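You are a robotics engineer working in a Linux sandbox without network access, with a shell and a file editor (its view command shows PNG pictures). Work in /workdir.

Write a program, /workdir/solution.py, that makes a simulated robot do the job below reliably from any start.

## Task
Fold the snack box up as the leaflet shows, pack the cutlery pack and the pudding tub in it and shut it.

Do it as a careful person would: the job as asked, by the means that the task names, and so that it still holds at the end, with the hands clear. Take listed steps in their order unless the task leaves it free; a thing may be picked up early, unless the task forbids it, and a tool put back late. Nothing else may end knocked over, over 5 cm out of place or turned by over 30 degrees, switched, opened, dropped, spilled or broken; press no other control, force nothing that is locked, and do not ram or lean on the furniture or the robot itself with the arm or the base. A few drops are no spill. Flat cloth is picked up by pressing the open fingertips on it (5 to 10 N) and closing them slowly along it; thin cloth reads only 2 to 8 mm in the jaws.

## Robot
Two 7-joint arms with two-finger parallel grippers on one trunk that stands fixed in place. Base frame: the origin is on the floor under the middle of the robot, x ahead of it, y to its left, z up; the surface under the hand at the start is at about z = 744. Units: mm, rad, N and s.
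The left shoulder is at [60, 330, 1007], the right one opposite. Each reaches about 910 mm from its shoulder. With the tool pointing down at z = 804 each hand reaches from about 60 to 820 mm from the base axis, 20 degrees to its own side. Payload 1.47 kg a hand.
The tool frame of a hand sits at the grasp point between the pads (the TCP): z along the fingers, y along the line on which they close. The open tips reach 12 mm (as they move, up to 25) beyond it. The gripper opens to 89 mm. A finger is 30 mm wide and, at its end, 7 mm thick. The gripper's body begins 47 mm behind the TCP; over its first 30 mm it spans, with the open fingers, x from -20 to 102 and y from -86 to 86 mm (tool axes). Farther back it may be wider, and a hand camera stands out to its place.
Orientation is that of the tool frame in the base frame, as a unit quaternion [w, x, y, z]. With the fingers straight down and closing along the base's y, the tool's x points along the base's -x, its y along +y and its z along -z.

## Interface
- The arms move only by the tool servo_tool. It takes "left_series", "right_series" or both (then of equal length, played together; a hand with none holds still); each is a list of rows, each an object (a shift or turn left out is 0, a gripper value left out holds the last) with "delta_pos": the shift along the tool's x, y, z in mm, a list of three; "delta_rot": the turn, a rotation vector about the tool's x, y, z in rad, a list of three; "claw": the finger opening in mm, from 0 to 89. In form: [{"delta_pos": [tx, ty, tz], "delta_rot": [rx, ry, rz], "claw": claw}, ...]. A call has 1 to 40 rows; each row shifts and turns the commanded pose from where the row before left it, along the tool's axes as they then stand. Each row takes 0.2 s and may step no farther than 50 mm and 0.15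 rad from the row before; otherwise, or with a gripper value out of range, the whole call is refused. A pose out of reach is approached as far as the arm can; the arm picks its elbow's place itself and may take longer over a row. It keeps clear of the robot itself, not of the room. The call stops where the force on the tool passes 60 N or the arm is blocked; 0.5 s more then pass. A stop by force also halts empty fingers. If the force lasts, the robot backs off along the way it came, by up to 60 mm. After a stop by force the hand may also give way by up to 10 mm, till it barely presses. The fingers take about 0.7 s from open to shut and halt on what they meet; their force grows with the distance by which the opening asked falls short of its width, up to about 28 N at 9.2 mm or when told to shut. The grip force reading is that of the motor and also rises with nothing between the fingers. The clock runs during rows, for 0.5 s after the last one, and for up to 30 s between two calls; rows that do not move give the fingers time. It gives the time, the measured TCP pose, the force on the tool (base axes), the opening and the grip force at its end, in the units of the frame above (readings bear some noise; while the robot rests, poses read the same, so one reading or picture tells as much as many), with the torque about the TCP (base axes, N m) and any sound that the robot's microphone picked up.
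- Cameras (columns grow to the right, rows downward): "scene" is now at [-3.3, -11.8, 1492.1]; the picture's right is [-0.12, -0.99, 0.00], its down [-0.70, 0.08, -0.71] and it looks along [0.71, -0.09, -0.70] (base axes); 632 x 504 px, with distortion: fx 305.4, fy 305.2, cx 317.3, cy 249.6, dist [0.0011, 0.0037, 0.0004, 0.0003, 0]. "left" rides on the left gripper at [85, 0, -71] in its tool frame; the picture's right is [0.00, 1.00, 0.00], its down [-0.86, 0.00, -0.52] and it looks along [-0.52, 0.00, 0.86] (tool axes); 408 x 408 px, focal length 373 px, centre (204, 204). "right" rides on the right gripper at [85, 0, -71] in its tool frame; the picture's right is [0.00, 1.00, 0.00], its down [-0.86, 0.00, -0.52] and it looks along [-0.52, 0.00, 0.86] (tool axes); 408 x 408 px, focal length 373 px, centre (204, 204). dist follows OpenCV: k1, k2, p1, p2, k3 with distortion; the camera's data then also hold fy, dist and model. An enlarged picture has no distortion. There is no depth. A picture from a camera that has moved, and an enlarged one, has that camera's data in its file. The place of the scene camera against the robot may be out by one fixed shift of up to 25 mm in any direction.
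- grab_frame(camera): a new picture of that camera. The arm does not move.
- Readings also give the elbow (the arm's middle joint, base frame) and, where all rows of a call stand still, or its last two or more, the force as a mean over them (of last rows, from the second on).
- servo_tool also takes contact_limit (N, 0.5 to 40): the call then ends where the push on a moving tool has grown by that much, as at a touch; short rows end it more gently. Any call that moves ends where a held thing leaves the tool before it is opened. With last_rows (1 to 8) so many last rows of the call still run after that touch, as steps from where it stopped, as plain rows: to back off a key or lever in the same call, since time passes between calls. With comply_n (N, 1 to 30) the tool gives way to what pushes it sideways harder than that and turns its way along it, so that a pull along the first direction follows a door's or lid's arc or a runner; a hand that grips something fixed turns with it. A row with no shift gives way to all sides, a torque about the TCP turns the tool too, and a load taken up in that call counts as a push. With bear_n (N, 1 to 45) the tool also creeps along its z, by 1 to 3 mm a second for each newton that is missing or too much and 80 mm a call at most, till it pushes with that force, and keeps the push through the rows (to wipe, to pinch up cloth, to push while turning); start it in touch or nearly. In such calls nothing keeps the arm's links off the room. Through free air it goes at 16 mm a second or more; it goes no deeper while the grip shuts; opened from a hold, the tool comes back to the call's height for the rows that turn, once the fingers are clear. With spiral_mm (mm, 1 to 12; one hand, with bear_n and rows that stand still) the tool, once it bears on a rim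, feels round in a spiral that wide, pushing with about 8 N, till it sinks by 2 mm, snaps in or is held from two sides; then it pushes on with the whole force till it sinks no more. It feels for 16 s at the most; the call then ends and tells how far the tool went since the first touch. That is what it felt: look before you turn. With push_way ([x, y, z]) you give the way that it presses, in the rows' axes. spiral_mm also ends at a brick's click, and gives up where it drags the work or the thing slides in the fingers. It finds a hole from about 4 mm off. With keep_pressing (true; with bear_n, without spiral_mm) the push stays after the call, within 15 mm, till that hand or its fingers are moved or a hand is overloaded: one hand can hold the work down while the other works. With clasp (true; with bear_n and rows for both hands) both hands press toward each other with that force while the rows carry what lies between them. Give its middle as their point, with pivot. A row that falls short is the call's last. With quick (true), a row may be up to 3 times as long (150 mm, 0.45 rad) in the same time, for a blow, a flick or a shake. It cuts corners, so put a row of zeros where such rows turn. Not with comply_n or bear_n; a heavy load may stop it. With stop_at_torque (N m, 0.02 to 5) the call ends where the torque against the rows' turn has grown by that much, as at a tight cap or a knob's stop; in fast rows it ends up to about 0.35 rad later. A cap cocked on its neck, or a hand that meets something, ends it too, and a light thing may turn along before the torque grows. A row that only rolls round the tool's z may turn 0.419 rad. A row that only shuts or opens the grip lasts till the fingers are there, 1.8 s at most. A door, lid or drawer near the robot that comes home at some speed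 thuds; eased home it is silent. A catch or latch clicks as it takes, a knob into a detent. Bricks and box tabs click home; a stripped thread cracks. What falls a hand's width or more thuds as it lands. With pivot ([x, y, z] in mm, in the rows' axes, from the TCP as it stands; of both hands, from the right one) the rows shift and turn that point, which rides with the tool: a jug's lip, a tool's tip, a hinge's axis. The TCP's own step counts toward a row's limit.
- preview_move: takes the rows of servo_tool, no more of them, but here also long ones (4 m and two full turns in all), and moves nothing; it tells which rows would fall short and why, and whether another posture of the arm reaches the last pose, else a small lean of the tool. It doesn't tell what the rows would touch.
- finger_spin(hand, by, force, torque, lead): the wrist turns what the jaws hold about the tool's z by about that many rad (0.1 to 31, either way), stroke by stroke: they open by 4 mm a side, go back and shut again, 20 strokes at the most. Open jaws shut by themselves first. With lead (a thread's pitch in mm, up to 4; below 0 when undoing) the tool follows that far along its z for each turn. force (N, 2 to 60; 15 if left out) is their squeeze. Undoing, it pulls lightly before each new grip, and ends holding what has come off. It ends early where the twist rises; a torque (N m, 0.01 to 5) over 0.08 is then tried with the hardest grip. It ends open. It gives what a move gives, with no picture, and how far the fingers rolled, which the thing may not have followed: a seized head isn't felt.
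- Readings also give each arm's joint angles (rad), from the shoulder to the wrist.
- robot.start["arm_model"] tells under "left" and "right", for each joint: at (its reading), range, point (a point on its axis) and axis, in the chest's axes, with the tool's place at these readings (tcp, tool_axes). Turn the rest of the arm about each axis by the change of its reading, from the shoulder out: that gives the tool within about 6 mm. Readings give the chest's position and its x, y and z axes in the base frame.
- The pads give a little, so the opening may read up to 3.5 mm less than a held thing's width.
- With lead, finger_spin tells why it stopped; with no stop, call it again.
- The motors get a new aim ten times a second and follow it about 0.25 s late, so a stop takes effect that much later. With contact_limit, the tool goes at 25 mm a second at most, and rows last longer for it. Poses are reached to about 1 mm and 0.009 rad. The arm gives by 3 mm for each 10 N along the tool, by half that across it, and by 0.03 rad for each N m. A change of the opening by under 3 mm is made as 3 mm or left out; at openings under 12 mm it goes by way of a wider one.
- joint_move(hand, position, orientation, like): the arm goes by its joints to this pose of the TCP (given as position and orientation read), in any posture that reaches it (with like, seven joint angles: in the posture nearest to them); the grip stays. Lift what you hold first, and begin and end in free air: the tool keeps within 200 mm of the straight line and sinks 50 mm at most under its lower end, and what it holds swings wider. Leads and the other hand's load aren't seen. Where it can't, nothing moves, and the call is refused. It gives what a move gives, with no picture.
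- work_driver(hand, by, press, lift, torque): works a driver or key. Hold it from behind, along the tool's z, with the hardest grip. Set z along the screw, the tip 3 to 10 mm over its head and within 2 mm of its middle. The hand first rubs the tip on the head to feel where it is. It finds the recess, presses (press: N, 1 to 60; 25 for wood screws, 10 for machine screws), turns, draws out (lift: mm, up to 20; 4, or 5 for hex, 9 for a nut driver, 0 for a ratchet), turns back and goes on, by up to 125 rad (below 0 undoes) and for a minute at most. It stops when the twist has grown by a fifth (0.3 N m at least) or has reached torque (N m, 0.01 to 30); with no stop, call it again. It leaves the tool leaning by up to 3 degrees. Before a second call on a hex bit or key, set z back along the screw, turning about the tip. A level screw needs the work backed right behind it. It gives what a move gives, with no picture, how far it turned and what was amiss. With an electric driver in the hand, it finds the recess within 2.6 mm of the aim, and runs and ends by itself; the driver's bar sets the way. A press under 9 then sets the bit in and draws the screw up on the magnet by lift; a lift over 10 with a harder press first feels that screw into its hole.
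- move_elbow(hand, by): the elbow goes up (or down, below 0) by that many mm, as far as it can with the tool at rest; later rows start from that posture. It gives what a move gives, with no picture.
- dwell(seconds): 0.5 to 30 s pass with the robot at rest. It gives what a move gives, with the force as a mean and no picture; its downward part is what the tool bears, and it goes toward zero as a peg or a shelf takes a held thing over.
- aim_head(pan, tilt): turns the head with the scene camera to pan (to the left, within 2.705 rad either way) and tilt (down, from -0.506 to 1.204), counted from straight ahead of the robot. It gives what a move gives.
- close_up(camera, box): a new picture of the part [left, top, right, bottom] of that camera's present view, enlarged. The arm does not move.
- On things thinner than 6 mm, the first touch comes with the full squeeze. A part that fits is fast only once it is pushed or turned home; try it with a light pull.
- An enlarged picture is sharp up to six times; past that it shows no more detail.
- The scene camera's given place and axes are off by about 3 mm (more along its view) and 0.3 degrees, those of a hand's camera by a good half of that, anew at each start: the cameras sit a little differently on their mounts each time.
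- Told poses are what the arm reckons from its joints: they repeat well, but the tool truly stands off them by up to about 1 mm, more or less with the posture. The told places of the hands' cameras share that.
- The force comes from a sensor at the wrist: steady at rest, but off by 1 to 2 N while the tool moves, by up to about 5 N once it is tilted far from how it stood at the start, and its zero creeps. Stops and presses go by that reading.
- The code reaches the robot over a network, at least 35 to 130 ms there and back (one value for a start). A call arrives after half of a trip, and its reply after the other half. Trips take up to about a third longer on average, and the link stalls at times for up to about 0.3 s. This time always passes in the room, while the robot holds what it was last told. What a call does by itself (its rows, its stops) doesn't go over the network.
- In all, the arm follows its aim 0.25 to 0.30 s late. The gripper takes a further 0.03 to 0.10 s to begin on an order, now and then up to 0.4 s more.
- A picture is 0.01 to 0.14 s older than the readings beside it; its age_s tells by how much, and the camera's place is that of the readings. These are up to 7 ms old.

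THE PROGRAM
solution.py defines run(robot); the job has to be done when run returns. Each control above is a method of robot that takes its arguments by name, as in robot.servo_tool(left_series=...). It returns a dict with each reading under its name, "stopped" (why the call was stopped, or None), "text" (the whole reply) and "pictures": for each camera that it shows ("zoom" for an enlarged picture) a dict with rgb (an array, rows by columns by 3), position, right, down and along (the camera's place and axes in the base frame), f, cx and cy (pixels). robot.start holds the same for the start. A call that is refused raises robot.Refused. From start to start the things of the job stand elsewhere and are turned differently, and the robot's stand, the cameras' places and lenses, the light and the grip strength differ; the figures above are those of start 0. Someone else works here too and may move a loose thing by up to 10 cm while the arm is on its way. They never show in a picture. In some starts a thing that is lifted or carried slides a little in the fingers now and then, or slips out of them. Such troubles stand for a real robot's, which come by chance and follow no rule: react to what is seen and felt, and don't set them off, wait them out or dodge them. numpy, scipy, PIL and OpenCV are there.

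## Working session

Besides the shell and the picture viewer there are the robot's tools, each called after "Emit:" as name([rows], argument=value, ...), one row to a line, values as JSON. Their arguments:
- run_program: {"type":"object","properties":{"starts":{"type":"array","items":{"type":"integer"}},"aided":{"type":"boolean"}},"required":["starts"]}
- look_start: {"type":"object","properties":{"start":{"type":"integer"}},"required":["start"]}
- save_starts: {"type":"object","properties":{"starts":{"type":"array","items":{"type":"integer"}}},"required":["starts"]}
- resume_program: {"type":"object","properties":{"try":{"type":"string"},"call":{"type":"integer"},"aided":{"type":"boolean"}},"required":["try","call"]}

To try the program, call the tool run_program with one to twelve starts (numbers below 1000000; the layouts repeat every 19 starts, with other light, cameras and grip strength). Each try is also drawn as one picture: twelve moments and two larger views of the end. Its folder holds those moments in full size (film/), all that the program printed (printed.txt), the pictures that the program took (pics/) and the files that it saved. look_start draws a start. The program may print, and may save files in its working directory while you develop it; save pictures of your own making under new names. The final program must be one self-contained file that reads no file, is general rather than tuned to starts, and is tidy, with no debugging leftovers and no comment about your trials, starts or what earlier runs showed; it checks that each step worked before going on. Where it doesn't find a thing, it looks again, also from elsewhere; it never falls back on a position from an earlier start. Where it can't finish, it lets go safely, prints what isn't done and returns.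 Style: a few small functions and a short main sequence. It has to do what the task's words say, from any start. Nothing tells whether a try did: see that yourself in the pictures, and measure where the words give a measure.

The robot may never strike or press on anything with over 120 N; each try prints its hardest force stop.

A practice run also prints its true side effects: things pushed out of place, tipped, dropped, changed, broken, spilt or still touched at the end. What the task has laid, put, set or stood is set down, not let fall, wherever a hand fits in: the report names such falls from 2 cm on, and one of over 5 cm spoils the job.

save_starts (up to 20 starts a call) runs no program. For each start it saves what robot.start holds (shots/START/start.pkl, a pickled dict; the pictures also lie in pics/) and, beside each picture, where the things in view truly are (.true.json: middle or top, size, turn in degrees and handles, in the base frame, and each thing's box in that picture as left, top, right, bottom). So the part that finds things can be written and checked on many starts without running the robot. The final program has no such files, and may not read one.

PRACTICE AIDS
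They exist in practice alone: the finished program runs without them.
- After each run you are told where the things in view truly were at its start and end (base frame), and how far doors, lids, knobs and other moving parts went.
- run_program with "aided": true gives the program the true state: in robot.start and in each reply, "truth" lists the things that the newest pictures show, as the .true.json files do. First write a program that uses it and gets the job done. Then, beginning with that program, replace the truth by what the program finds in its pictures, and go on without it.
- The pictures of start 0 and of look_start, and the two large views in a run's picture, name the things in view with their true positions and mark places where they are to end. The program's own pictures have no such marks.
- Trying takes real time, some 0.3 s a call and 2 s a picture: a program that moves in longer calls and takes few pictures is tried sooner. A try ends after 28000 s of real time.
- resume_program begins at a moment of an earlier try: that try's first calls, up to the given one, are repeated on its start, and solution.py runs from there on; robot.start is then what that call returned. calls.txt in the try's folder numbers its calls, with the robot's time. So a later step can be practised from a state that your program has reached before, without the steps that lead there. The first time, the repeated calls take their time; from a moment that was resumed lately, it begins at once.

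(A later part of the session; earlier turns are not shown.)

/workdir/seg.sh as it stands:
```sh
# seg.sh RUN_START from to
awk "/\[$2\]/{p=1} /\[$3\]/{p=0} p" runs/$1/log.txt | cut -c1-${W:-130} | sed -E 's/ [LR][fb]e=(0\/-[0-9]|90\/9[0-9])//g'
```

```bash
cd /workdir; cat src/e_placing.py src/f_tray.py
```

```text
# ---------------------------------------------------------------- laying the blank out

AHEAD = box_frame(flat_blank(400, -165, ROUGH_TABLE_Z, -90))
ASIDE = {RIGHT: tip_at((200, -560, 1000), out=20, front=5, camera=0, claw=30),
         LEFT: tip_at((275, 205, 870), out=20, front=-5, camera=0, claw=30)}
TOUCH = 15
NOTCHES = vec((165, 70, 1), (165, -70, -1), (133, 131, 0))  # u, v and the way along v in which a notch is open


def clear_view(arms):
    for side in SIDES:
        arms.take_posture(side, ASIDE[side])


def survey(arms, eyes):
    clear_view(arms)
    for pan in (-0.25, -0.7, 0.2):
        arms.call("aim_head", pan=pan, tilt=0.9)
        if eyes.survey(ROUGH_TABLE_Z):
            return
    raise Setback("the blank is not in view")


def spots(points, places):
    """Points of the box frame for each of many places (x, y, yaw), as complex numbers."""
    return places[:, :2] @ [[1], [1j]] + np.exp(1j * np.radians(places[:, 2:])) * (points[:, :2] @ [1, 1j])


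def sample(eyes, plan, points, places):
    """The values of a map of the table under the points, for each place."""
    cells = (spots(points, places + place_of(eyes.bias)) - complex(*GRID[0, 0])) / CELL
    return map_coordinates(plan, [cells.real, cells.imag], order=1, mode="nearest")


def rim(eyes):
    """Points along the edges of all panels as they now stand, in the box frame."""
    shapes = outlines({**eyes.box, **dict.fromkeys(PLACE, 0)}).values()
    return np.vstack([np.linspace(a, b, 6) for shape in shapes for a, b in zip(shape, np.roll(shape, 1, 0))])


def clearance(eyes):
    """How far each point of the blank's rim now is from other things."""
    return sample(eyes, eyes.room, rim(eyes), place_of(eyes.box)[None])[0]


def excess(value):
    return np.maximum(value, 0)


def clash(eyes, points, places, margin=35):
    """A penalty for lying close to other things or too far over the table's edge."""
    room = sample(eyes, eyes.room, points, places).min(1)
    depth = sample(eyes, eyes.depth, PANELS["base"].outline, places).min(1)
    return 3 * excess(8 - room) + excess(margin - room) ** 2 / 60 + 3 * excess(10 - depth)


def distance_to(shoulder, points):
    return np.abs(points - complex(*shoulder[:2]))


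def strain(poses, places):
    """A penalty for wrists that would be too far from their shoulders or too near the robot."""
    cost = 0
    for side, pose in poses:
        u, v, z = drawn_back(pose, WRIST).p
        wrist = spots(vec((side * u, v)), places)[:, 0]
        own, other = distance_to(SHOULDER[side], wrist), distance_to(SHOULDER[-side], wrist)
        reach = np.hypot(own, ROUGH_TABLE_Z + z - SHOULDER[side][2])
        cost += sum(excess(value) ** 2 for value in (reach - 685, 215 - own, 240 - other, 165 - wrist.real)) / 60
    return cost


def jut(eyes, places):
    """How far the front wall juts out over the table's edge where it is lifted."""
    return -sample(eyes, eyes.depth, vec((-70, -120)), places)[:, 0]


def edge_strain(places):
    return strain(((LEFT, at_front_wall(0, 70, 8, 22)), (RIGHT, BASE_HOLD)), places)


def at_edge(eyes, places):
    """The cost of places for raising the front wall.

    Parts of the blank that touch another thing are moved as little as possible, as it may ride along.
    """
    points, gaps = rim(eyes), clearance(eyes)
    travel = np.abs(spots(points, places) - spots(points, place_of(eyes.box)[None]))
    return (0.02 * np.abs(places[:, 1] + 170) + 0.1 * np.abs(places[:, 2] + 98) + (jut(eyes, places) - 30) ** 2 / 20
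            + 0.02 * travel.mean(1) + 0.12 * (travel * (gaps < TOUCH)).max(1)
            + edge_strain(places) + clash(eyes, points[gaps > 30], places))


def in_reach(eyes, places):
    """The cost of places for the folds that are still to come."""
    either_hand = ON_WALL, PINCH, BACK_EAR_PATH[0], front_grip(8), at_side_wall(50, 48)
    poses = [(RIGHT, lid_grip(80)), *itertools.product(SIDES, either_hand)]
    if eyes.box["back"]:
        poses += [(LEFT, berth_of(TUB, TUB_PITCH))]
    else:
        poses += [(LEFT, BACK_HOLD), (RIGHT, under_wing(9)), (RIGHT, lid_grip(62))]
    depth = sample(eyes, eyes.depth, vec((-100, -CREASE), (100, -CREASE), (-204, 30)), places).min(1)
    return (0.03 * np.linalg.norm(places[:, :2] - (510, -170), axis=1) + 0.3 * np.abs(places[:, 2] + 98)
            + excess(60 - depth) ** 2 / 60 + strain(poses, places) + clash(eyes, rim(eyes), places, 45))


def route(eyes, goal):
    """Closely spaced places that lead the blank to the goal, bent away from other things like an elastic band."""
    start = place_of(eyes.box)
    places = np.linspace(start, goal, 1 + math.ceil(np.abs((goal - start) / (25, 25, 7)).max()))
    swerves = vec(*itertools.product(range(-20, 21, 2), range(-20, 21, 2), [0]))
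    free_rim = rim(eyes)[clearance(eyes) > 30]
    for _, k in itertools.product(range(15), range(1, len(places) - 1)):
        options = (places[k - 1] + places[k + 1]) / 2 + swerves
        places[k] = options[(clash(eyes, free_rim, options, 45) + (swerves ** 2).sum(1) / 12).argmin()]
    travel = np.append(0, np.linalg.norm(np.diff(places, axis=0) * (1, 1, 3), axis=1).cumsum())
    marks = np.linspace(0, travel[-1], 2 + int(travel[-1] / 4))
    return np.column_stack([np.interp(marks, travel, column) for column in places.T])


def lean_to_reach(distance):
    return math.degrees(math.asin(np.clip((distance - 695) / 235, 0, 0.7)))


def fingertip_track(side, track, z):
    """Base-frame poses of the closed fingers along a track on the table, leaning toward the shoulder."""
    def pose(point):
        way = SHOULDER[side] - point
        lean = np.interp(np.linalg.norm(way[:2]), (400, 600, 810, 860), (12, 30, 30, 45))
        return turned(tip_at(point, lean, spot=(-15, 0)), point, Z, bearing(way))

    return [pose(vec(point.real, point.imag, z)) for point in track]


def feel_table(arms, eyes):
    arms.frame, track = AHEAD, spots(vec((0, 0)), place_of(eyes.box)[None])[0]
    pose = arms.to_box(RIGHT, *fingertip_track(RIGHT, track, eyes.box["z"] + CARD))
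    arms.approach(RIGHT, shifted(pose, z=130), shifted(pose, z=26))
    require(arms.feel_way(RIGHT, shifted(pose, z=-28), step=1.5), "the table was not felt")
    z = eyes.box["z"] + arms.pose(RIGHT).p[2] - pose.p[2]
    arms.move(RIGHT, shifted(pose, z=140))
    arms.take_posture(RIGHT, ASIDE[RIGHT])
    eyes.survey(z)
    calibrate(arms, eyes)


def choose_notches(eyes, places):
    """A notch in the blank's rim for each hand, from which it can push the blank through the places."""
    def cost(side, notch):
        track, depth, open_way = spots(notch, places), sample(eyes, eyes.depth, notch, places), notch[0, 2]
        own, other = distance_to(SHOULDER[side], track), distance_to(SHOULDER[-side], track)
        moves = np.diff(spots(vec((120 * side, 0)), places)[:, 0]) / np.exp(1j * np.radians(places[1:, 2]))
        return ((excess(moves.imag * open_way).sum() if open_way else 38)
                + excess(own.max() - 780) ** 2 / 25 + excess(350 - own.min()) + 2 * excess(330 - other.min())
                + 10 * excess(15 - depth[0, 0]) + 3 * excess(10 - depth.min())
                + 4 * excess(40 - sample(eyes, eyes.room, notch, places).min()))

    pairs = (vec(right, left * (-1, 1, 1)) for right, left in itertools.product(NOTCHES, repeat=2))
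    return min(pairs, key=lambda pair: sum(map(cost, SIDES, pair[:, None]))
               + excess(150 - np.diff(spots(pair, places)).imag.min()))


def drag(arms, eyes, places):
    """Slides the blank through the places, caged between two fingertips that bear on the table."""
    arms.frame, series = AHEAD, {}
    for side, track in zip(SIDES, spots(choose_notches(eyes, places), places).T):
        overrun = track[-1] + vec(4, 7, 10) * np.exp(1j * np.angle(track[-1] - track[-2]))
        poses = fingertip_track(side, np.append(track, overrun), eyes.box["z"])
        arms.take_posture(side, shifted(poses[0], z=140))
        arms.press(side, arms.to_box(side, poses[0]), 11)
        series[side] = [shifted(pose, z=arms.aim[side].p[2] - poses[0].p[2]) for pose in poses]
    stopped = arms.play(series)
    require(not stopped, stopped)
    arms.play({side: [shifted(series[side][-1], z=z) for z in (6, 15, 50, 95, 140)] for side in SIDES})
    clear_view(arms)


def overview(arms, eyes):
    clear_view(arms)
    eyes.look()
    eyes.map_table()


def best_place(eyes, cost):
    places = vec(*itertools.product(range(280, 641, 6), range(-460, 21, 15), range(-120, -69, 5)))
    return places[cost(eyes, places).argmin()]


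def slide_to_edge(arms, eyes):
    overview(arms, eyes)
    goal = best_place(eyes, at_edge)
    for tries in range(4):
        here = place_of(eyes.box)[None]
        at_ease = edge_strain(here) < edge_strain(goal[None]) + 5 + 10 * tries ** 2
        if at_ease and 17 < jut(eyes, here) < 70 and (np.abs(goal - here) < (40, 40, 10)).all():
            return get_ready(arms, eyes)
        drag(arms, eyes, route(eyes, goal))
        eyes.box.update(zip(PLACE, goal))
        eyes.look()
    raise Setback("the blank does not follow the fingers")


def get_ready(arms, eyes):
    calibrate(arms, eyes)
    arms.frame = box_frame(eyes.box)
    for side in SIDES:
        arms.take_posture(side, arms.to_base(side, arms.parking(side)))


def calibrate(arms, eyes):
    """Measures the scene camera's error against a hand camera, whose own error cancels between opposite views."""
    arms.frame, fits = box_frame({**eyes.box, "yaw": -90}), []
    for camera in (180, 0):
        arms.approach(RIGHT, tip_at((115 * cos(camera), 30, 250), camera=camera, claw=89))
        fits.append(eyes.fit(eyes.box, *eyes.hand_evidence(RIGHT)))
    arms.take_posture(RIGHT, ASIDE[RIGHT])
    require(np.abs(place_of(fits[0]) - place_of(fits[1])).max() < 15, "the blank moved while it was measured")
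    seen = eyes.fit(eyes.biased(eyes.box, 1), *eyes.scene_evidence(), size=0.03)
    seen.update(zip("xyz", eyes.scene.position + (box_frame(seen)[0] - eyes.scene.position) / seen["size"]))
    eyes.box.update({key: (fits[0][key] + fits[1][key]) / 2 for key in PLACE})
    eyes.bias = {key: seen[key] - eyes.box[key] for key in eyes.bias}

# ---------------------------------------------------------------- folding the tray

def front_grip(lean):
    return turned(tip_at((42, -CREASE, 20), out=30), (0, -CREASE, 0), X, lean)


def take_front_wall(arms, side, lean):
    grip = front_grip(lean)
    arms.approach(side, shifted(grip, u=30, v=-10, z=130, claw=40), shifted(grip, z=60, claw=40))
    arms.move(side, shifted(grip, claw=40), step=15)
    require(0.8 < arms.grip(side, 0) < 5, "the front wall is not in the jaws")


def free_front_wall(arms, side):
    arms.grip(side, 26)
    arms.park(side, shifted(front_grip(3), z=55, claw=26), shifted(front_grip(3), u=30, v=-15, z=130, claw=26))


def hold_board(arms, eyes):
    """Holds the board down with the left hand, on the bare part between the pack and the tub."""
    (middle, direction), (tub, _) = (search_table(arms, eyes, thing) for thing in (PACK, TUB))
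    across = rot(Z, direction) @ Y
    x, y, _ = middle + 55 * np.sign((tub - middle) @ across) * across
    pose, = fingertip_track(LEFT, [complex(x, y)], eyes.box["z"] + BOARD)
    arms.take_posture(LEFT, shifted(pose, z=140))
    arms.press(LEFT, arms.to_box(LEFT, pose), 4)


def tow(arms, eyes):
    """Slides the blank by its standing front wall to where both hands can work on it best."""
    grips = []
    take_front_wall(arms, RIGHT, 6)
    for place in route(eyes, best_place(eyes, in_reach))[::-3][::-1]:
        eyes.box.update(zip(PLACE, place))
        arms.frame = box_frame(eyes.box)
        grips.append(arms.to_base(RIGHT, front_grip(6)))
    arms.move(RIGHT, *(arms.to_box(RIGHT, grip) for grip in grips), step=15, turn=4)
    free_front_wall(arms, RIGHT)
    require(np.abs(place_of(eyes.box) - place_of(eyes.look())).max() < 15, "the blank did not follow the hand")


def bring_in_reach(arms, eyes):
    overview(arms, eyes)
    pinned = clearance(eyes).min() < TOUCH
    if pinned:
        hold_board(arms, eyes)
    arms.park(RIGHT)
    tow(arms, eyes)
    if pinned:
        arms.lift_off(LEFT)
    clear_view(arms)
    eyes.look()
    get_ready(arms, eyes)


def at_front_wall(angle, radius, lean, past=0):
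    """The side of the closed fingers against the front wall, with the tips reaching past that point."""
    point = 70, -CREASE - radius * cos(angle), radius * sin(angle)
    return drawn_back(tip_at(point, 18, lean, camera=90, spot=(15, 0)), -past)


def spread_hold(u, v, turn):
    """Both fingertips wide apart on the card, so that it can neither slide nor swivel."""
    return turned(tip_at((u, v, CARD), out=38, claw=74, spot=(-15, 0)), (u, v, 0), Z, turn)


BASE_HOLD = spread_hold(0, 68, 12)


def fold_front_wall(arms, eyes):
    """Lifts the front wall where it juts out over the table's edge, and bends it well past upright."""
    bend = [at_front_wall(*point) for point in (
        (35, 55, 12, 17), (55, 51, 15, 8), (80, 45, 18), (100, 45, 20), (120, 45, 22), (135, 45, 24), (149, 45, 25))]
    if eyes.box["front"] < 30:
        slide_to_edge(arms, eyes)
        lift = [at_front_wall(*point) for point in ((0, 70, 8, 22), (0, 56.5, 8, 22), (10, 56.5, 9, 21), (22, 56, 10, 20))]
    else:
        lift = [shifted(bend[0], v=-22)]
    arms.press(RIGHT, BASE_HOLD, 15)
    arms.approach(LEFT, shifted(lift[0], u=40, z=110), shifted(lift[0], z=40))
    arms.move(LEFT, *lift, *bend, step=6)
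    arms.wait(10)
    arms.move(LEFT, *bend[:1:-1], at_front_wall(65, 45, 16), step=8)
    arms.park(LEFT, at_front_wall(70, 110, 12))
    arms.lift_off(RIGHT)
    slip = np.abs(place_of(eyes.box) - place_of(eyes.look("front")))
    require(eyes.box["front"] > 70 and (slip < (14, 14, 7)).all(), "the front wall was not bent far enough")
    eyes.settle(84, "front")


BACK_HOLD = tip_at((135, 92, CARD), out=48, front=-10, spot=(-15, 0))


def start_back_wall(arms, eyes):
    """Breaks the back crease by swinging the base up while the back wall is held down."""
    if eyes.look("base")["base"] < 15:
        take_front_wall(arms, RIGHT, 6)
        arms.press(LEFT, BACK_HOLD, 9)
        swing = [turned(front_grip(6 + 0.4 * angle), (0, CREASE, 0), X, -angle) for angle in range(0, 81, 10)]
        arms.move(RIGHT, *swing, step=20)
        arms.wait(3)
        arms.move(RIGHT, *swing[:2:-1], step=20)
        arms.grip(RIGHT, 30)
        arms.park(RIGHT, drawn_back(swing[3], 80, claw=30))
        arms.lift_off(LEFT)
    require(eyes.look("base")["base"] > 15, "the back crease has sprung flat")


def under_wing(angle, outward=0):
    """The closed fingers behind the root of the right wing when the back wall stands at that angle."""
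    u, front, radius = (np.interp(angle, (50, 80, 115), row) for row in ((106, 103, 101), (0, -17, -8), (140, 135, 122)))
    return tip_at((u + outward, CREASE + radius * cos(angle), radius * sin(angle)), 55, front)


def lift_lid(arms):
    arms.approach(RIGHT, shifted(under_wing(9, 75), v=-20, z=90), under_wing(9, 65))
    arms.move(RIGHT, *map(under_wing, (9, 20, 35, 50, 65, 80, 95, 110, 118)), step=15)
    arms.wait(5)
    arms.move(RIGHT, under_wing(100), under_wing(80), under_wing(62, 8), step=8)
    arms.park(RIGHT, under_wing(55, 110))


def lid_grip(angle):
    """The jaws on the lid's corner, across the right wing, when the back wall stands at that angle."""
    return turned(tip_at((79, CREASE, 160), 66, spot=(-15, 0)), (0, CREASE, CARD), X, angle - 90)


def fold_back_wall(arms, eyes):
    """Lifts the lid until the back wall stands by itself, then bends that well past upright."""
    arms.press(LEFT, spread_hold(199, 8, -33), 22)
    eyes.settle(0, "base")
    for _ in range(3):
        if eyes.box["back"] < 53:
            lift_lid(arms)
            eyes.look("back")
    angle = eyes.box["back"]
    require(angle > 45, "the back wall sank down again")
    start = shifted(lid_grip(angle), claw=64)
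    arms.approach(RIGHT, swung_out(start, 90), swung_out(start, 45))
    arms.move(RIGHT, start, shifted(lid_grip(angle + 5), claw=30), step=15)
    require(0.8 < arms.grip(RIGHT, 0) < 6, "the lid is not in the jaws")
    swing = [lid_grip(step) for step in range(92, 153, 10)]
    arms.move(RIGHT, *swing, step=15)
    arms.wait(20)
    arms.move(RIGHT, *swing[::-1], step=15)
    arms.move(RIGHT, *(shifted(lid_grip(90), claw=claw) for claw in range(14, 57, 6)))
    arms.park(RIGHT, drawn_back(lid_grip(90), 90, claw=56))
    arms.lift_off(LEFT)
    require(eyes.look("back")["back"] > 80, "the back wall does not stand")


def on_ear(end, angle):
    """A point on the front (end -1) or back (end +1) ear when that is turned in by the angle."""
    hinge = vec(EAR_CREASE, end * (CREASE + 33 * cos(82)), 33 * sin(82))
    return hinge + 42 * (cos(angle) * X + sin(angle) * vec(0, -end * sin(82), cos(82)))


BACK_EAR_PATH = [tip_at(on_ear(1, angle), out, front, camera, spot=(15, 0)) for angle, out, front, camera in (
    (-35, 60, 0, 205), (5, 60, 3, 205), (30, 56, 18, 210), (70, 46, 30, 206),
    (110, 40, 29, 192), (135, 38, 27, 183), (160, 38, 27, 180))]
FRONT_EAR_PATH = [tip_at(on_ear(-1, angle), 38, spot=(15, 0)) for angle in (-50, 10, 40, 70, 100, 125, 149)]


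def turn_ears_in(arms, side):
    for path, ways_in in ((BACK_EAR_PATH, [(90, -20, 50), (35, 0, 10)]), (FRONT_EAR_PATH, [(20, 0, 55), (0, 0, 10)])):
        arms.approach(side, *(shifted(path[0], *way) for way in ways_in))
        arms.move(side, *path, step=15)
        arms.wait(10)
        arms.move(side, *path[5:2:-1], shifted(path[3], u=30, z=55), step=15)


def at_side_wall(angle, out, radius=107):
    return tip_at((SIDE_CREASE + radius * cos(angle), -18, radius * sin(angle)), out, 20, 90)


def raise_side(arms, eyes, side):
    """Turns the ears in and breaks the side crease, while the other hand tips this side off the table."""
    take_front_wall(arms, -side, 8)
    level, edge, tilt = arms.frame, vec(152 if eyes.box["outer", -side] < 20 else 101, 0, 0), 15
    arms.move(-side, turned(front_grip(8), edge, Y, tilt), step=10, turn=3)
    Q = rot(Y, -side * tilt)
    arms.frame = level[0] + level[1] @ (Q @ edge - edge) * side, level[1] @ Q
    turn_ears_in(arms, side)
    under = at_side_wall(-14, 58, 114)
    arms.move(side, shifted(under, u=50, z=90), shifted(under, u=45, z=20), shifted(under, u=40), under, step=25)
    path = [at_side_wall(*point) for point in ((5, 54), (20, 50), (35, 48), (50, 48), (65, 48), (83, 48))]
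    arms.move(side, *path, step=15)
    arms.wait(10)
    arms.move(side, path[4], at_side_wall(40, 50), shifted(at_side_wall(35, 50), u=55, z=40), step=20)
    arms.frame = level
    arms.park(side)
    arms.move(-side, front_grip(8), front_grip(3), step=10, turn=3)
    free_front_wall(arms, -side)
    eyes.settle(90, ("front ear", side))
    box = eyes.look(("outer", side), ("back ear", side))
    require(box["outer", side] > 30 and box["back ear", side] > 60, "the ears or the side wall sprang back")
    eyes.settle(90, ("back ear", side))


def straighten_back_wall(arms, eyes):
    """Nudges the back wall upright by the lid's corner, so that its ears lie below the side wall's top."""
    def rear_pad(angle, gap=0):
        return tip_at((85, CREASE + 148 * cos(angle) + gap, 148 * sin(angle)), 60, -12, claw=64, spot=(-15, 32))

    push, angle = 91, eyes.box["back"]
    for _ in range(3):
        start, end = rear_pad(angle, 36), rear_pad(88, 32)
        arms.approach(RIGHT, swung_out(start, 100), swung_out(start, 45))
        arms.move(RIGHT, start, *map(rear_pad, np.linspace(angle, push, 4)), step=8)
        arms.wait(5)
        arms.move(RIGHT, end, step=4)
        arms.park(RIGHT, swung_out(end, 100))
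        angle = eyes.glance()["back"]
        if angle > 86:
            return
        push += min(89 - angle, 6)
    require(angle > 80, "the back wall leans back")


def inner_finger(u, z, claw=45):
    return tip_at((u, -18, z), 0, 20, 90, claw, (0, -claw / 2))


def stand_up(arms, side):
    """Stands the straight side wall up and bends its upper half over the ears."""
    start = at_side_wall(33, 25)
    arms.approach(side, shifted(start, u=50, z=90), shifted(start, u=35))
    arms.move(side, start, at_side_wall(50, 18), at_side_wall(65, 5), at_side_wall(72, 0), step=20)
    arms.move(side, *map(inner_finger, (133, 110, 85, 68, 60), (100, 104, 103, 90, 72)), step=12)


def stand_up_again(arms, side):
    """Stands up a side wall that has sprung open, and presses its top strip flat with the upper finger."""
    def lower_finger(u, z, out=66, front=0, claw=24, yaw=-25):
        return turned(tip_at((u, -30, z), out, front, 90, claw, (-15, claw / 2)), (u, -30, z), Z, yaw)

    arms.approach(side, lower_finger(225, 130), lower_finger(175, 40))
    arms.move(side, *map(lower_finger, (135, 120, 98, 97, 95), (40, 46, 49, 42, 31)), step=5)
    arms.wait(10)
    way_over = lower_finger(101, 49), lower_finger(104, 46, 35, 20, 70, -15), lower_finger(105, 49, 15, 20, 48, -5)
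    arms.move(side, *way_over, step=5, turn=4)


def roll_down(arms, side):
    zero = arms.force(side)
    for point in ((60, 60), (60, 50), (63, 35, 41), (68, 22, 36), (79, 20, 24), (90, 20, 13)):
        arms.move(side, inner_finger(*point), step=3)
        require((arms.force(side) - zero)[2] < 12, "the inner wall is caught")


PINCH = tip_at((98.4, -18, 22.5), 0, 20, 90)
ON_WALL = turned(tip_at((96, -5, WALL + CARD), front=20, camera=0, spot=(-15, 0)), (96, -5, 0), Z, 25)
ON_WALL = turned(shifted(ON_WALL, u=-9), (96, 0, WALL), Y, -4)


def pinch_wall(arms, side):
    """Pinches the double wall flat and eases off, so that its tabs drop into their slots."""
    arms.move(side, shifted(PINCH, claw=13), step=1)
    for _ in range(7):
        if arms.grip(side, 0) < 7.5:
            break
        arms.grip(side, 18)
    arms.grip(side, 9)
    arms.grip(side, 30)
    arms.move(side, drawn_back(PINCH, 90, claw=30), step=15)


def press_tabs_home(arms, side):
    arms.move(side, shifted(ON_WALL, u=70, v=-50, z=90))
    arms.press(side, ON_WALL, 25, done=lambda: arms.clicks)
    arms.lift_off(side)
    require(arms.clicks, "the tabs did not click")


def roll_side(arms, eyes, side):
    take_front_wall(arms, -side, 3)
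    if side == RIGHT:
        straighten_back_wall(arms, eyes)
    (stand_up_again if eyes.box["inner", side] else stand_up)(arms, side)
    roll_down(arms, side)
    eyes.settle(55, ("top", side), ("inner", side))
    pinch_wall(arms, side)
    press_tabs_home(arms, side)
    free_front_wall(arms, -side)
    arms.clicks, eyes.box["back"] = 0, 88
    eyes.settle(90, "front", ("outer", side), ("top", side), ("inner", side))
    eyes.look()
```

```bash
cd /workdir; cat src/g_packing.py src/h_lid.py src/i_main.py; cat dev.py
```

```text
# ---------------------------------------------------------------- packing

Thing = namedtuple("Thing", "name mark mark_size mark_gaps height width squeeze berth way_in way_out")
PACK = Thing("cutlery pack", blue_lettering, (8, 121), 16, 17, 32, 0.6, berth=((0, -11, 10), 0),
             way_in=((-15, 95), (0, 65), (0, 0)), way_out=((0, 60), (-15, 110)))
TUB = Thing("pudding tub", orange_lid, (55, 55), 2, 36, 54, 1.2, berth=((0, -4, 14), -90),
            way_in=((-20, 105), (-12, 80), (-12, 13), (-5, 2), (3, 2), (0, 0)), way_out=((-13, 50), (-43, 120)))
BOARD, TUB_PITCH = 8, 28
TRAY_HOLD = tip_at((97, -15, WALL + CARD), 7, 25, camera=0, spot=(-15, 0))


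def search_table(arms, eyes, thing):
    """Goes over the table in enlarged pictures, again with the hands elsewhere if they hide the thing."""
    for raised in (False, True):
        for side in SIDES:
            high = arms.to_base(side, shifted(arms.parking(side), u=-100, v=-30, z=120))
            arms.take_posture(side, high if raised else ASIDE[side])
        for u, v in itertools.product((-350, -550, -150, 300), (130, -70, 330)):
            found = eyes.spot(thing, arms.frame[0] + arms.frame[1] @ vec(u, v, 0), 190, BOARD + thing.height)
            if found:
                return found
    raise Setback(f"the {thing.name} is not in view")


def grip_on(arms, side, thing, top, direction):
    """The pose that grips a thing low down and across its width, and how far the hand leans along the thing."""
    to_shoulder = (SHOULDER[side] - top)[:2]
    distance, box_distance = np.linalg.norm(to_shoulder), np.linalg.norm((SHOULDER[side] - arms.frame[0])[:2])
    if thing is TUB:
        pitch, roll, point, skew = TUB_PITCH, 0, top - vec(4, 0, 24), -120 * side * (distance < 500)
    else:
        lean, skew = lean_to_reach(distance), wrap(direction - bearing(to_shoulder), 180)
        pitch, roll = max(lean * cos(skew), lean_to_reach(box_distance)), lean * sin(skew)
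        point = top - Z * min(11.5, 15 - 20 * abs(sin(roll)) - 12 * sin(pitch))
    pose = turned(tip_at(point, pitch, roll, claw=thing.width), top, Z, bearing(to_shoulder) + skew)
    return arms.to_box(side, pose), pitch


def berth_of(thing, pitch):
    point, heading = thing.berth
    return turned(tip_at(point, pitch, claw=thing.width), point, Z, heading)


def squeeze(arms, side):
    """The grip force, as a mean of three readings."""
    forces = []
    for _ in range(3):
        arms.wait(0.5)
        forces.append(arms.reading(side, "grasp_force"))
    return np.mean(forces)


def grip_lightly(arms, side, thing):
    """Shuts the jaws a little farther each time, until they just bear on a thing that a firm grip would crush."""
    for claw in thing.width + np.arange(3, -4, -0.2):
        arms.play({side: [shifted(arms.aim[side], claw=opening) for opening in (claw + 4, claw)]})
        if arms.reading(side, "grasp_force") > 0.2 and squeeze(arms, side) > thing.squeeze:
            return
    raise Setback(f"the {thing.name} is not in the jaws")


def beside_box(pose):
    return shifted(pose, u=max(0, 290 - pose.p[0]))


def pick_up(arms, eyes, thing):
    found = search_table(arms, eyes, thing)
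    side = RIGHT if (found[0] - arms.frame[0]) @ arms.frame[1][:, 0] > 0 else LEFT
    grip, pitch = grip_on(arms, side, thing, *found)
    wide = thing.width + 32
    arms.take_posture(-side, ASIDE[-side])
    arms.park(side)
    arms.approach(side, beside_box(shifted(grip, z=170, claw=wide)), shifted(grip, z=170, claw=wide))
    found = find_mark(eyes.picture(NAME[side]), eyes.palette, thing, found[0][2])
    require(found, f"the {thing.name} is not under the hand")
    grip, pitch = grip_on(arms, side, thing, *found)
    arms.approach(side, shifted(grip, z=thing.height + 8, claw=wide))
    if arms.feel_way(side, shifted(grip, claw=wide)):
        require(arms.pose(side).p[2] < grip.p[2] + 4, f"a finger landed on the {thing.name}")
        arms.move(side, shifted(arms.pose(side), z=3, claw=wide))
    grip_lightly(arms, side, thing)
    return side, pitch


def place_in_box(arms, eyes, thing):
    """Where a thing lies in the tray (u, v), or None."""
    found = eyes.spot(thing, arms.frame[0], 130, CARD + thing.height)
    if found:
        u, v, _ = (found[0] - arms.frame[0]) @ arms.frame[1]
        if abs(u) < 85 and abs(v) < 52:
            return u, v
    return None


def carry_in(arms, eyes, side, thing, berth):
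    way_in = [shifted(berth, v=v, z=z) for v, z in thing.way_in]
    lifted = shifted(arms.pose(side), z=45, claw=berth.claw)
    arms.move(side, lifted, step=15)
    arms.move(side, beside_box(lifted), shifted(berth, u=270, v=-50, z=45), step=20)
    eyes.look()
    require(squeeze(arms, side) > 0.2, f"the {thing.name} slipped out")
    arms.move(side, shifted(way_in[0], u=200, v=-20), way_in[0], step=20)
    arms.feel_way(side, *way_in[1:])
    require(arms.pose(side).p[2] < berth.p[2] + 8, f"the {thing.name} is caught on the way in")


def put_back(arms, side, grip):
    clear, lifted = shifted(arms.pose(side), z=110 - arms.pose(side).p[2], claw=grip.claw), shifted(grip, z=45)
    arms.move(side, clear, beside_box(clear), beside_box(lifted), lifted, step=20)
    arms.feel_way(side, grip)


def pack(arms, eyes, thing):
    if place_in_box(arms, eyes, thing):
        return
    side, pitch = pick_up(arms, eyes, thing)
    grip, free = arms.aim[side], thing.width * 1.27
    berth = shifted(berth_of(thing, pitch), claw=grip.claw)
    try:
        carry_in(arms, eyes, side, thing, berth)
    except Setback:
        if squeeze(arms, side) > 0.2:
            put_back(arms, side, arms.to_box(side, grip))
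        raise
    arms.grip(side, free)
    way_out = [shifted(berth, v=v, z=z, claw=free) for v, z in thing.way_out]
    arms.move(side, *way_out, shifted(way_out[-1], u=270, v=-20), step=25)
    for side in SIDES:
        arms.park(side)
    eyes.look()
    require(place_in_box(arms, eyes, thing), f"the {thing.name} is not seen in the box")


def make_room(arms, eyes):
    """Pushes the cutlery pack to the back wall, so that the tub fits in front of it."""
    path = [tip_at((8, v, 11), 12, lean, camera=0, spot=(15, 0)) for v, lean in ((-41, -3), (-10, 0), (14, 11))]
    arms.press(LEFT, TRAY_HOLD, 8)
    arms.approach(RIGHT, shifted(path[0], u=200, z=130), shifted(path[0], z=110), shifted(path[0], z=60))
    arms.feel_way(RIGHT, path[0])
    require(arms.pose(RIGHT).p[2] < path[0].p[2] + 4, "there is no gap in front of the cutlery pack")
    arms.feel_way(RIGHT, *path[1:])
    arms.park(RIGHT, path[1], shifted(path[1], z=110), shifted(path[0], u=200, z=130))
    arms.lift_off(LEFT)
    eyes.look()
    place = place_in_box(arms, eyes, PACK)
    require(place and place[1] > 28, "the cutlery pack is not at the back")


# ---------------------------------------------------------------- the lid

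LID_V = 61


def fold_flap(arms, eyes):
    """Breaks the flap's crease only so far that its spring will still hold the lid shut."""
    eyes.settle(90, "back")
    take_front_wall(arms, LEFT, 1)
    grip = tip_at((66, LID_V + 1, 208), out=76, camera=0)
    roll = [turned(grip, (0, LID_V + 1, WALL + LID), X, angle) for angle in range(0, 111, 10)]
    arms.approach(RIGHT, drawn_back(grip, 110, claw=60), drawn_back(grip, 50, claw=60))
    arms.move(RIGHT, shifted(grip, claw=60), step=20)
    require(0.8 < arms.grip(RIGHT, 0) < 5, "the flap is not in the jaws")
    arms.move(RIGHT, *roll)
    arms.wait(4)
    arms.move(RIGHT, *roll[:5:-1])
    arms.grip(RIGHT, 20)
    arms.park(RIGHT, drawn_back(roll[6], 120, claw=20))
    free_front_wall(arms, LEFT)
    require(eyes.check("flap")["flap"] > 35, "the flap is not folded")


def fold_wing(arms, eyes, side):
    """Sweeps the wing round with one finger while the other stays behind the lid."""
    def front_finger(u, ahead):
        claw = max(0, ahead + 3)
        return tip_at((u, LID_V - ahead + claw / 2, 128), out=60, claw=claw, spot=(15, 0))

    take_front_wall(arms, -side, 1)
    path = [front_finger(*point) for point in (
        (137, -22), (137, 4), (130, 22), (112, 33), (94, 38), (78, 37), (67, 30), (60, 20), (59, 11))]
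    arms.approach(side, shifted(path[0], u=70, z=40), shifted(path[0], u=30, z=10))
    arms.move(side, *path, step=7)
    arms.wait(10)
    arms.move(side, *path[7:3:-1], step=6)
    arms.park(side, shifted(path[4], u=80, z=35))
    free_front_wall(arms, -side)
    require(eyes.check(("wing", side))["wing", side] > 55, "the wing is not folded in")


def on_lid(lid, radius):
    return vec(-20, CREASE, WALL + 0.5) + rot(X, lid) @ vec(0, CARD / 2, radius)


def astride(lid, flap, along, lean, slack=0):
    """The open jaws with the front fingertip on the flap and the rear one on the lid."""
    tip, across, normal = on_lid(lid, LID + 0.7) + along * rot(X, lid + flap) @ Z, rot(X, lean) @ Y, rot(X, lid) @ Y
    claw = (on_lid(lid, 0) - tip) @ normal / (across @ normal) + slack
    return tip_at(tip + claw / 2 * across, 22, lean, 0, claw, (15, 0))


def open_lid(arms):
    """Swings a half-shut lid upright again, with the fingers under its flap."""
    hook = [tip_at(on_lid(angle, 128) + 80 * X, out=70) for angle in range(74, -7, -8)]
    arms.approach(RIGHT, shifted(hook[0], u=130, z=40), shifted(hook[0], u=70))
    arms.move(RIGHT, *hook, step=12)
    arms.wait(5)
    arms.move(RIGHT, *hook[:4:-1], step=8)
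    arms.park(RIGHT, shifted(hook[5], u=110))


def rear_finger(lid, lean=0):
    return tip_at(on_lid(lid, 80) - 32 * rot(X, lean) @ Y, 22, lean, 0, 64, (15, 0))


def tuck_flap_in(arms):
    """Brings the lid down with the flap squeezed toward it, so that the flap passes behind the front wall."""
    path = [astride(*point) for point in ((0, 52, 34, 0, 24), (0, 62, 36, 0, 22), (2, 88, 39, 0, 18), (20, 98, 40, 3, 10),
                                          (35, 108, 40, 8, 3), (45, 112, 40, 12), (56, 115, 38, 18), (63, 115, 36, 20),
                                          (69, 113, 33, 20), (72, 110, 27, 14), (76, 104, 20, 7))]
    arms.approach(RIGHT, shifted(path[0], u=170, z=70), shifted(path[0], z=60), shifted(path[0], z=35))
    zero = arms.force(RIGHT)
    arms.move(RIGHT, *path[:3], step=6)
    for pose in *path[3:], rear_finger(82, 5):
        arms.move(RIGHT, pose, step=5)
        require((arms.force(RIGHT) - zero)[2] < 11, "the lid is caught")


def lid_angle(arms, eyes):
    """How far the lid is down, as the right hand's camera sees it from the side."""
    arms.approach(RIGHT, tip_at((170, 0, 190), 25, camera=0, claw=89))
    eyes.settle(90, "lid", "flap", ("wing", RIGHT), ("wing", LEFT))
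    return eyes.fit(eyes.box, *eyes.hand_evidence(RIGHT), ["lid"], lid=8)["lid"]


def firm_right_tabs(arms):
    arms.press(RIGHT, TRAY_HOLD, 12)
    arms.lift_off(RIGHT)


def shut_lid(arms, eyes):
    lid = eyes.check("lid", "flap")["lid"]
    arms.press(LEFT, TRAY_HOLD, 12)
    firm_right_tabs(arms)
    if lid < 62:
        if lid > 22:
            open_lid(arms)
        tuck_flap_in(arms)
    else:
        arms.approach(RIGHT, shifted(rear_finger(80), z=90))
    arms.move(RIGHT, rear_finger(87), rear_finger(95), step=2.5)
    arms.wait(15)
    arms.move(RIGHT, rear_finger(84), step=1.5)
    arms.move(RIGHT, shifted(rear_finger(84), u=40, z=110))
    firm_right_tabs(arms)
    arms.lift_off(LEFT)
    lid = lid_angle(arms, eyes)
    arms.park(RIGHT)
    require(lid > 84, "the lid is not shut")



# ---------------------------------------------------------------- the job

STEPS = (
    ("find the blank", survey),
    ("find the table's height", feel_table),
    ("raise the front wall", fold_front_wall),
    ("slide the blank within easy reach", bring_in_reach),
    ("break the back crease", start_back_wall),
    ("raise the back wall", fold_back_wall),
    ("slide the blank in front of the robot", tow),
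    ("turn the left ears in", raise_side, LEFT),
    ("turn the right ears in", raise_side, RIGHT),
    ("lock the right wall", roll_side, RIGHT),
    ("lock the left wall", roll_side, LEFT),
    ("pack the cutlery pack", pack, PACK),
    ("make room for the tub", make_room),
    ("pack the pudding tub", pack, TUB),
    ("fold the tuck flap", fold_flap),
    ("fold the right wing", fold_wing, RIGHT),
    ("fold the left wing", fold_wing, LEFT),
    ("shut the lid", shut_lid),
)


def attempt(arms, eyes, name, step, *details):
    """Tries a step up to five times, letting go and looking again after each setback."""
    for earlier in range(5):
        try:
            if earlier and eyes.box:
                eyes.look()
            step(arms, eyes, *details)
            return True
        except (Setback, arms.robot.Refused) as setback:
            print(f"Trying to {name}: {setback}.")
            arms.let_go()
    return False


def run(robot):
    arms = Arms(robot, AHEAD)
    eyes = Eyes(robot, arms)
    for index, step in enumerate(STEPS):
        if not attempt(arms, eyes, *step):
            print("Not done:", ", ".join(name for name, *_ in STEPS[index:]))
            return
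    print("The snack box is folded, packed and shut.")


# ================= DEV
import pickle, base64, traceback, sys, builtins
_L = open('log.txt', 'w')
def log(*a): _L.write(' '.join(map(str, a)) + '\n'); _L.flush()
def print(*a): builtins.print(*a); log('!!', str(a[0]).split(': ', 1)[-1][:50])
TN = {'front wall': 'front', 'back wall': 'back', 'lid': 'lid', 'tuck flap': 'flap'}
for _s in SIDES:
    for _a, _b in (('outer wall', 'outer'), ('wall top', 'top'), ('inner wall', 'inner'), ('front ear', 'front ear'), ('back ear', 'back ear'), ('lid wing', 'wing')):
        TN[NAME[_s] + ' ' + _a] = (_b, _s)
def short(k): return k if isinstance(k, str) else NAME[k[1]][0].upper() + ''.join(w[0] for w in k[0].split())
class Spy:
    def __init__(s, r, n=0): s.r = r; s.start = r.start; s.Refused = r.Refused; s.n = n; s.T = {}; s.t = 0
    def __getattr__(s, name):
        def f(**k):
            s.n += 1; s.z = s.__dict__.get('z', 0) + (name == 'close_up'); o = getattr(s.r, name)(**k); s.t = o.get('t', s.t)
            if 'truth' in o: s.T = {t['name'].replace('snack box ', ''): t for t in o['truth']}
            if o.get('stopped') and 'contact_limit' not in k: log('  stop#%d' % s.n, where(), o['stopped'][:90], *([np.round(o['left_joint angles'], 1), np.round(o['left_elbow'])] if 'left hand): the arm' in o['stopped'] else []))
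            if o.get('heard'): log('  heard#%d' % s.n, where(), o['heard'].replace('click, click', 'CC'), [round(o[h + '_wrist_force'][2]) for h in NAME.values()])
            return o
        return f
def where():
    f = sys._getframe(2)
    while f.f_code.co_name in vars(Arms): f = f.f_back
    return f'{f.f_code.co_name}+{f.f_lineno - f.f_code.co_firstlineno}'
def true_place(T):
    K = {'front wall': (0, -58.5), 'back wall': (0, 58.5), 'left outer wall': (-100.85, 0), 'right outer wall': (100.85, 0)}
    b = T['snack box']; a = [(0, 0)]; w = [b['centre'][:2]]
    for n, k in K.items():
        if n in T:
            u = (vec(*T[n]['pivot']) - b['centre']) @ rot(Z, b['yaw'])
            a.append((abs(k[0]) * np.sign(u[0]), k[1])); w.append(T[n]['pivot'][:2])
    if len(a) < 2: return vec(*b['centre'][:2], b['yaw'])
    a = np.array(a) @ [1, 1j]; w = np.array(w) @ [1, 1j]
    e = np.sum((w - w.mean()) * np.conj(a - a.mean())); e /= abs(e); o = w.mean() - e * a.mean()
    return vec(o.real, o.imag, math.degrees(np.angle(e)))
def report(e):
    T = e.robot.T
    if T and e.box['inner', LEFT] > 80 and 'tuck flap' not in T: e.close_up(outlines(e.box)['flap']); T = e.robot.T = {**T, **e.robot.T}
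    o = '  box %.0f %.0f %.1f' % tuple(place_of(e.box))
    if 'snack box' in T: o += ' err %.1f %.1f %.1f z%.1f' % (*wrap(place_of(e.box) - true_place(T)), e.box['z'] + .75 - T['snack box']['centre'][2])
    for n, k in TN.items():
        t = T.get(n, {}).get('now')
        if k in e.loose or (t is not None and abs(t - e.box[k]) > 4): o += ' %s=%.0f' % (short(k), e.box[k]) + ('/%.0f' % t if t is not None else '')
    if o[:18] != SAID.get('o', '')[:18] or '=' in o and o[-12:] != SAID['o'][-12:]: log(o)
    SAID['o'] = o
_look = Eyes.look
LOOKS = []
def look(s, *a, **k):
    b = dict(s.box); r = _look(s, *a, **k); report(s)
    LOOKS.append((s.robot.z, b, a, list(s.loose), dict(s.bias), s.robot.T)); pickle.dump(LOOKS, open('looks.pkl', 'wb')); return r
Eyes.look = look
_glance = Eyes.glance
def glance(s, *a):
    r = _glance(s, *a)
    if 'straight' in where(): log('  back %.1f' % r['back'], s.robot.T.get('back wall', {}).get('now'))
    return r
Eyes.glance = glance
_route = route
def route(eyes, b): r = _route(eyes, b); log('  route to', b, len(r), choose_notches(eyes, r)[:, 1], (clearance(eyes) < 8).sum()); return r
_pib = place_in_box
def place_in_box(a, e, t):
    r = _pib(a, e, t); T = e.robot.T.get(t.name)
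    if r or T: log('  in box', r and np.round(r), T and np.round((T['centre'] - a.frame[0]) @ a.frame[1]), T and round(wrap(T['yaw'] - e.box['yaw'], 180)))
    return r
_la = lid_angle
def lid_angle(a, e): r = _la(a, e); log('  lid seen', r, e.robot.T.get('lid', {}).get('now')); return r
SAID = {}
def peek(tag='', pic=False):
    a, e = CUR
    if pic: e.close_up(box_frame(e.box)[0] + 170 * vec(X, Y, -X * .7, -Y, Z))
    o = '   ' + str(tag)
    for s in SIDES: o += ' %s F%s' % (NAME[s][0], ','.join('%.1f' % x for x in a.force(s)))
    for n, k in TN.items():
        t = e.robot.T.get(n, {}).get('now')
        if t is not None and abs(t - SAID.get(k, 0)) > 1.9: SAID[k] = t; o += ' %s=%.0f' % (short(k), t)
    log(o)
_call = Arms.call; VERBOSE = (); PICS = HPICS = ()
def call(s, tool, **k):
    r = _call(s, tool, **k); w = where()
    if tool == 'joint_move' and 'J' in VERBOSE: log('  J', k['hand'], np.round(k['like'], 1), np.round(s.readings[k['hand'] + '_joint angles'], 1), s.readings[k['hand'] + '_elbow'])
    if w.split('+')[0] in VERBOSE or w in VERBOSE:
        o = '#%d +%s' % (s.robot.n, w.split('+')[1])
        for h in SIDES:
            if NAME[h] + '_series' in k:
                p = s.pose(h); o += ' %s@%s' % (NAME[h][0], ','.join('%.1f' % x for x in p.p + p.R[:, 2] * (math.sqrt(55 ** 2 - (p.claw / 2 - 9) ** 2) - 29.8)))
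                o += ' w%.1f/%.0fN' % (p.claw, s.reading(h, 'grasp_force'))
                if w in HPICS: CUR[1].picture(NAME[h])
        if 'E' in VERBOSE: o += ' E%s J%s' % (np.round(s.reading(LEFT, 'elbow')), np.round(s.reading(LEFT, 'joint angles'), 1))
        peek(o, w in PICS)
    return r
Arms.call = call
_play = Arms.play
def play(s, series, **k):
    want = {h: p[-1] for h, p in series.items()}; r = _play(s, series, **k)
    if r and 'fell short' in r:
        for h in want: log('  short#%d' % s.robot.n, where(), np.round(s.to_box(h, want[h]).p), np.round(s.pose(h).p), np.round(s.reading(h, 'joint angles'), 1), np.round(s.reading(h, 'elbow')), np.round(s.force(h)), s.readings['text'][:150].split('\n')[0])
    return r
Arms.play = play
_gl = grip_lightly
def grip_lightly(a, side, t):
    _gl(a, side, t); log('  grip %.1f>%.1f' % (a.aim[side].claw, a.pose(side).claw), np.round(SAID.pop('sq', [])[-5:], 1), 'Fz %.2f' % a.force(side)[2]); SAID['t'] = t
_sq = squeeze
def squeeze(a, side):
    r = _sq(a, side); SAID.setdefault('sq', []).append(r)
    if 'grip_l' not in where():
        o = '  squeeze %.2f Fz %.2f' % (r, a.force(side)[2])
        if a.robot.T:
            CUR[1].picture(NAME[side]); T = a.robot.T.get(SAID['t'].name); p = a.measured(side)
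            if T: o += ' at %s' % np.round((T['centre'] - p.p) @ a.frame[1])
        log(o)
    return r
SHIFT = 0
def noop(a, e): pass
STEPS = STEPS[:2] + (("-", noop),) + STEPS[2:]
RESUME = None; UNTIL = 99
def run(robot):
    global CUR
    first = 0; spy = Spy(robot); arms = Arms(spy, AHEAD); eyes = Eyes(spy, arms); CUR = arms, eyes
    def plain(o): return {k: (type(v).__name__, vars(v)) if isinstance(v, (View, Palette)) else v for k, v in vars(o).items() if k not in ('robot', 'arms')}
    if RESUME:
        import zlib
        first, spy.n, arms.frame, d = pickle.loads(zlib.decompress(base64.b64decode(RESUME)))
        first += SHIFT
        for k, v in d.items():
            if k in ('scene', 'palette'): o = object.__new__(globals()[v[0]]); vars(o).update(v[1]); v = o
            setattr(eyes, k, v)
        if 'size' in eyes.bias:
            q = eyes.biased(eyes.box, 1); eyes.bias.update(zip('xyz', eyes.scene.position + (box_frame(q)[0] - eyes.scene.position) / q['size'] - box_frame(eyes.box)[0])); del eyes.bias['size']
    for i, step in list(enumerate(STEPS))[first:UNTIL + 1]:
        log('#%d t=%.0f [%d] %s' % (spy.n, spy.t, i, step[0]))
        if i:
            import zlib
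            d = plain(eyes); d['scene'] = ('View', {**d['scene'][1], 'rgb': np.zeros(eyes.scene.rgb.shape, np.uint8)})
            d['depth'] = d['depth'].round(); d['room'] = d['room'].round()
            open('state%d.txt' % i, 'wb').write(base64.b64encode(zlib.compress(pickle.dumps((i, spy.n, arms.frame, d)))))
        try: ok = attempt(arms, eyes, *step)
        except Exception: log(traceback.format_exc()[-500:]); return
        if i in (4,): report(eyes); log('  bias', {k: round(float(v), 1) for k, v in eyes.bias.items()})
        if not ok: log('GAVE UP'); return
    log('END #%d t=%.0f' % (spy.n, spy.t))
```

```bash
cd /workdir; cat t20.py ld.py sub.py att.py; sh seg.sh 125_start81 3 5; sh seg.sh 125_start88 3 5; sh seg.sh 125_start83 3 5
```

```text
from ld import *
import sys
ims=[];zs=[]
for r,got in (('125_start81',(572,-241,-111.7)),('125_start88',(628,-84,-148.6)),('125_start83',(450,-243,-96.6))):
    e=state(r,3); g=best_place(e,at_edge); R=route(e,g); n=choose_notches(e,R)
    print(r,g,n.tolist(),np.sort(clearance(e))[[0,5,10,20]])
    im=planim(e,[R[0],R[-1],vec(*got)]); im=cv2.resize(im,None,fx=3,fy=3,interpolation=cv2.INTER_NEAREST)
    for z in ((spots(n,R+place_of(e.bias))+1000j)/5).ravel(): im[int((200-z.real)*3),int((300-z.imag)*3)]=(255,0,0)
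    ims.append(im[:,:560]); f=sorted(glob.glob(f'runs/{r}/pics/*zoom.png'))[1]; zs.append(cv2.resize(np.array(Image.open(f).convert('RGB')),(560,446)))
Image.fromarray(np.vstack([np.hstack(ims),np.hstack(zs)])).save('m.png')
import glob,json
from PIL import Image
exec(''.join(open(f).read() for f in sorted(glob.glob('src/[a-y]_*.py'))))
def pic(f):
    d=json.load(open(f[:-4]+'.json')); d['rgb']=np.array(Image.open(f).convert('RGB')); return d
def state(run,step):
    import pickle,zlib,base64
    d=pickle.loads(zlib.decompress(base64.b64decode(open(f'runs/{run}/state{step}.txt').read())))[3]
    e=Eyes(None,None); vars(e).update(d); return e
def planim(e,marks):
    im=np.zeros((*e.room.shape,3),np.uint8); im[e.depth>0]=(40,90,40); im[e.room<0]=200
    for p,col in zip(marks,((0,150,255),(255,255,0),(255,0,255))):
        z=(spots(rim(e),p[None]+place_of(e.bias))[0]+1000j)/5; im[z.real.astype(int),z.imag.astype(int)]=col
    return im[20:200,40:300][::-1,::-1].copy()
def pal(run,step):
    e=state(run,step); p=object.__new__(Palette); vars(p).update(e.palette[1]); e.palette=p; return e
def sub(f,a,b):
    import glob; f=glob.glob(f'src/{f}_*.py')[0] if len(f)==1 else f
    s=open(f).read(); assert s.count(a)==1,(s.count(a),a); open(f,'w').write(s.replace(a,b))
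def redef(f,name,text):
    import glob,re; f=glob.glob(f'src/{f}_*.py')[0] if len(f)==1 else f
    s=open(f).read(); m=re.search(r'^( *)def %s\(.*\n((\1 .*|)\n)*'%name,s,re.M); old=m.group().rstrip('\n')
    open(f,'w').write(s.replace(old,text.strip('\n')))
def attempt(arms, eyes, name, step, *details):
    try: globals()[step.__name__](arms, eyes, *details); return True
    except Setback as s: print(s)
#17 t=35 [3] raise the front wall
  box 551 -377 -105.9 err 0.6 0.7 -0.2 z-0.1
  route to [ 538. -250. -100.] 34 [ 70. -70.] 0
  box 572 -241 -111.7 err 0.8 0.8 0.3 z-0.1
  route to [ 538. -250. -100.] 14 [ 70. -70.] 6
  box 563 -248 -104.1 err 1.8 1.0 -0.1 z-0.1
  route to [ 538. -250. -100.] 8 [70. 70.] 0
  box 537 -248 -99.7 err 0.2 0.5 0.0 z-0.1
  stop#99 fold_front_wall+15 stopped in row 4 (right hand): the held thing left the tool; the commanded pose is now the
  box 537 -248 -100.5 err -1.5 1.5 -0.2 z-0.1 front=90/87
#104 t=187 [4] slide the blank within easy reach
  route to [ 556. -220.  -95.] 11 [-70.  70.] 0
  box 555 -220 -95.4 err -1.1 1.6 -0.0 z-0.1
  box 556 -221 -95.2 err -0.8 0.6 0.2 z-0.1
  bias {'x': 5.4, 'y': -1.8, 'yaw': -0.1, 'z': 13.5}
#17 t=36 [3] raise the front wall
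  box 618 -158 -179.2 err 0.1 0.5 0.2 z0.7
  route to [ 508.  -85. -105.] 74 [131. -70.] 8
  box 628 -84 -148.6 err 0.1 0.4 -0.4 z0.7
  route to [ 508.  -85. -105.] 71 [131.  70.] 56
  box 507 -106 -104.8 err 0.7 1.3 -0.1 z0.7
  route to [ 508.  -85. -105.] 7 [ 70. -70.] 33
  box 514 -78 -106.7 err 0.6 0.9 0.2 z0.7
  route to [ 508.  -85. -105.] 4 [ 70. -70.] 27
  box 512 -86 -104.7 err 0.3 0.6 -0.0 z0.7
!! the blank does not follow the fingers.
  route to [ 502.  -70. -100.] 7 [70. 70.] 25
  box 504 -67 -100.4 err 0.0 0.5 0.0 z0.7
  stop#149 fold_front_wall+15 stopped in row 4 (right hand): the held thing left the tool; the commanded pose is now the
  box 505 -66 -102.0 err -1.2 1.2 -0.3 z0.7 front=90/84
#154 t=287 [4] slide the blank within easy reach
  route to [ 538. -175.  -95.] 31 [131. -70.] 68
  box 537 -175 -95.0 err -1.1 0.8 0.1 z0.7
  box 537 -175 -94.9 err -1.5 0.6 0.0 z0.7
  box 538 -176 -95.0 err -0.1 0.3 0.1 z0.7
  bias {'x': -0.7, 'y': -10.9, 'yaw': -0.2, 'z': 11.8}
#17 t=37 [3] raise the front wall
  box 558 -282 -84.5 err 0.1 -1.4 0.5 z-1.3
  route to [ 472. -250.  -90.] 25 [70. 70.] 23
  box 450 -243 -96.6 err -1.1 -1.0 0.6 z-1.3
  stop#61 fold_front_wall+15 stopped in row 4 (right hand): the held thing left the tool; the commanded pose is now the
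  box 451 -242 -96.8 err -2.2 -0.6 0.6 z-1.3 front=90
#66 t=131 [4] slide the blank within easy reach
  route to [ 472. -355.  -95.] 30 [70. 70.] 25
  box 472 -356 -95.2 err -1.3 -0.8 0.2 z-1.3
  box 472 -356 -95.0 err -1.7 -1.6 0.4 z-1.3
  bias {'x': 1.0, 'y': 7.5, 'yaw': -0.5, 'z': 12.0}
```

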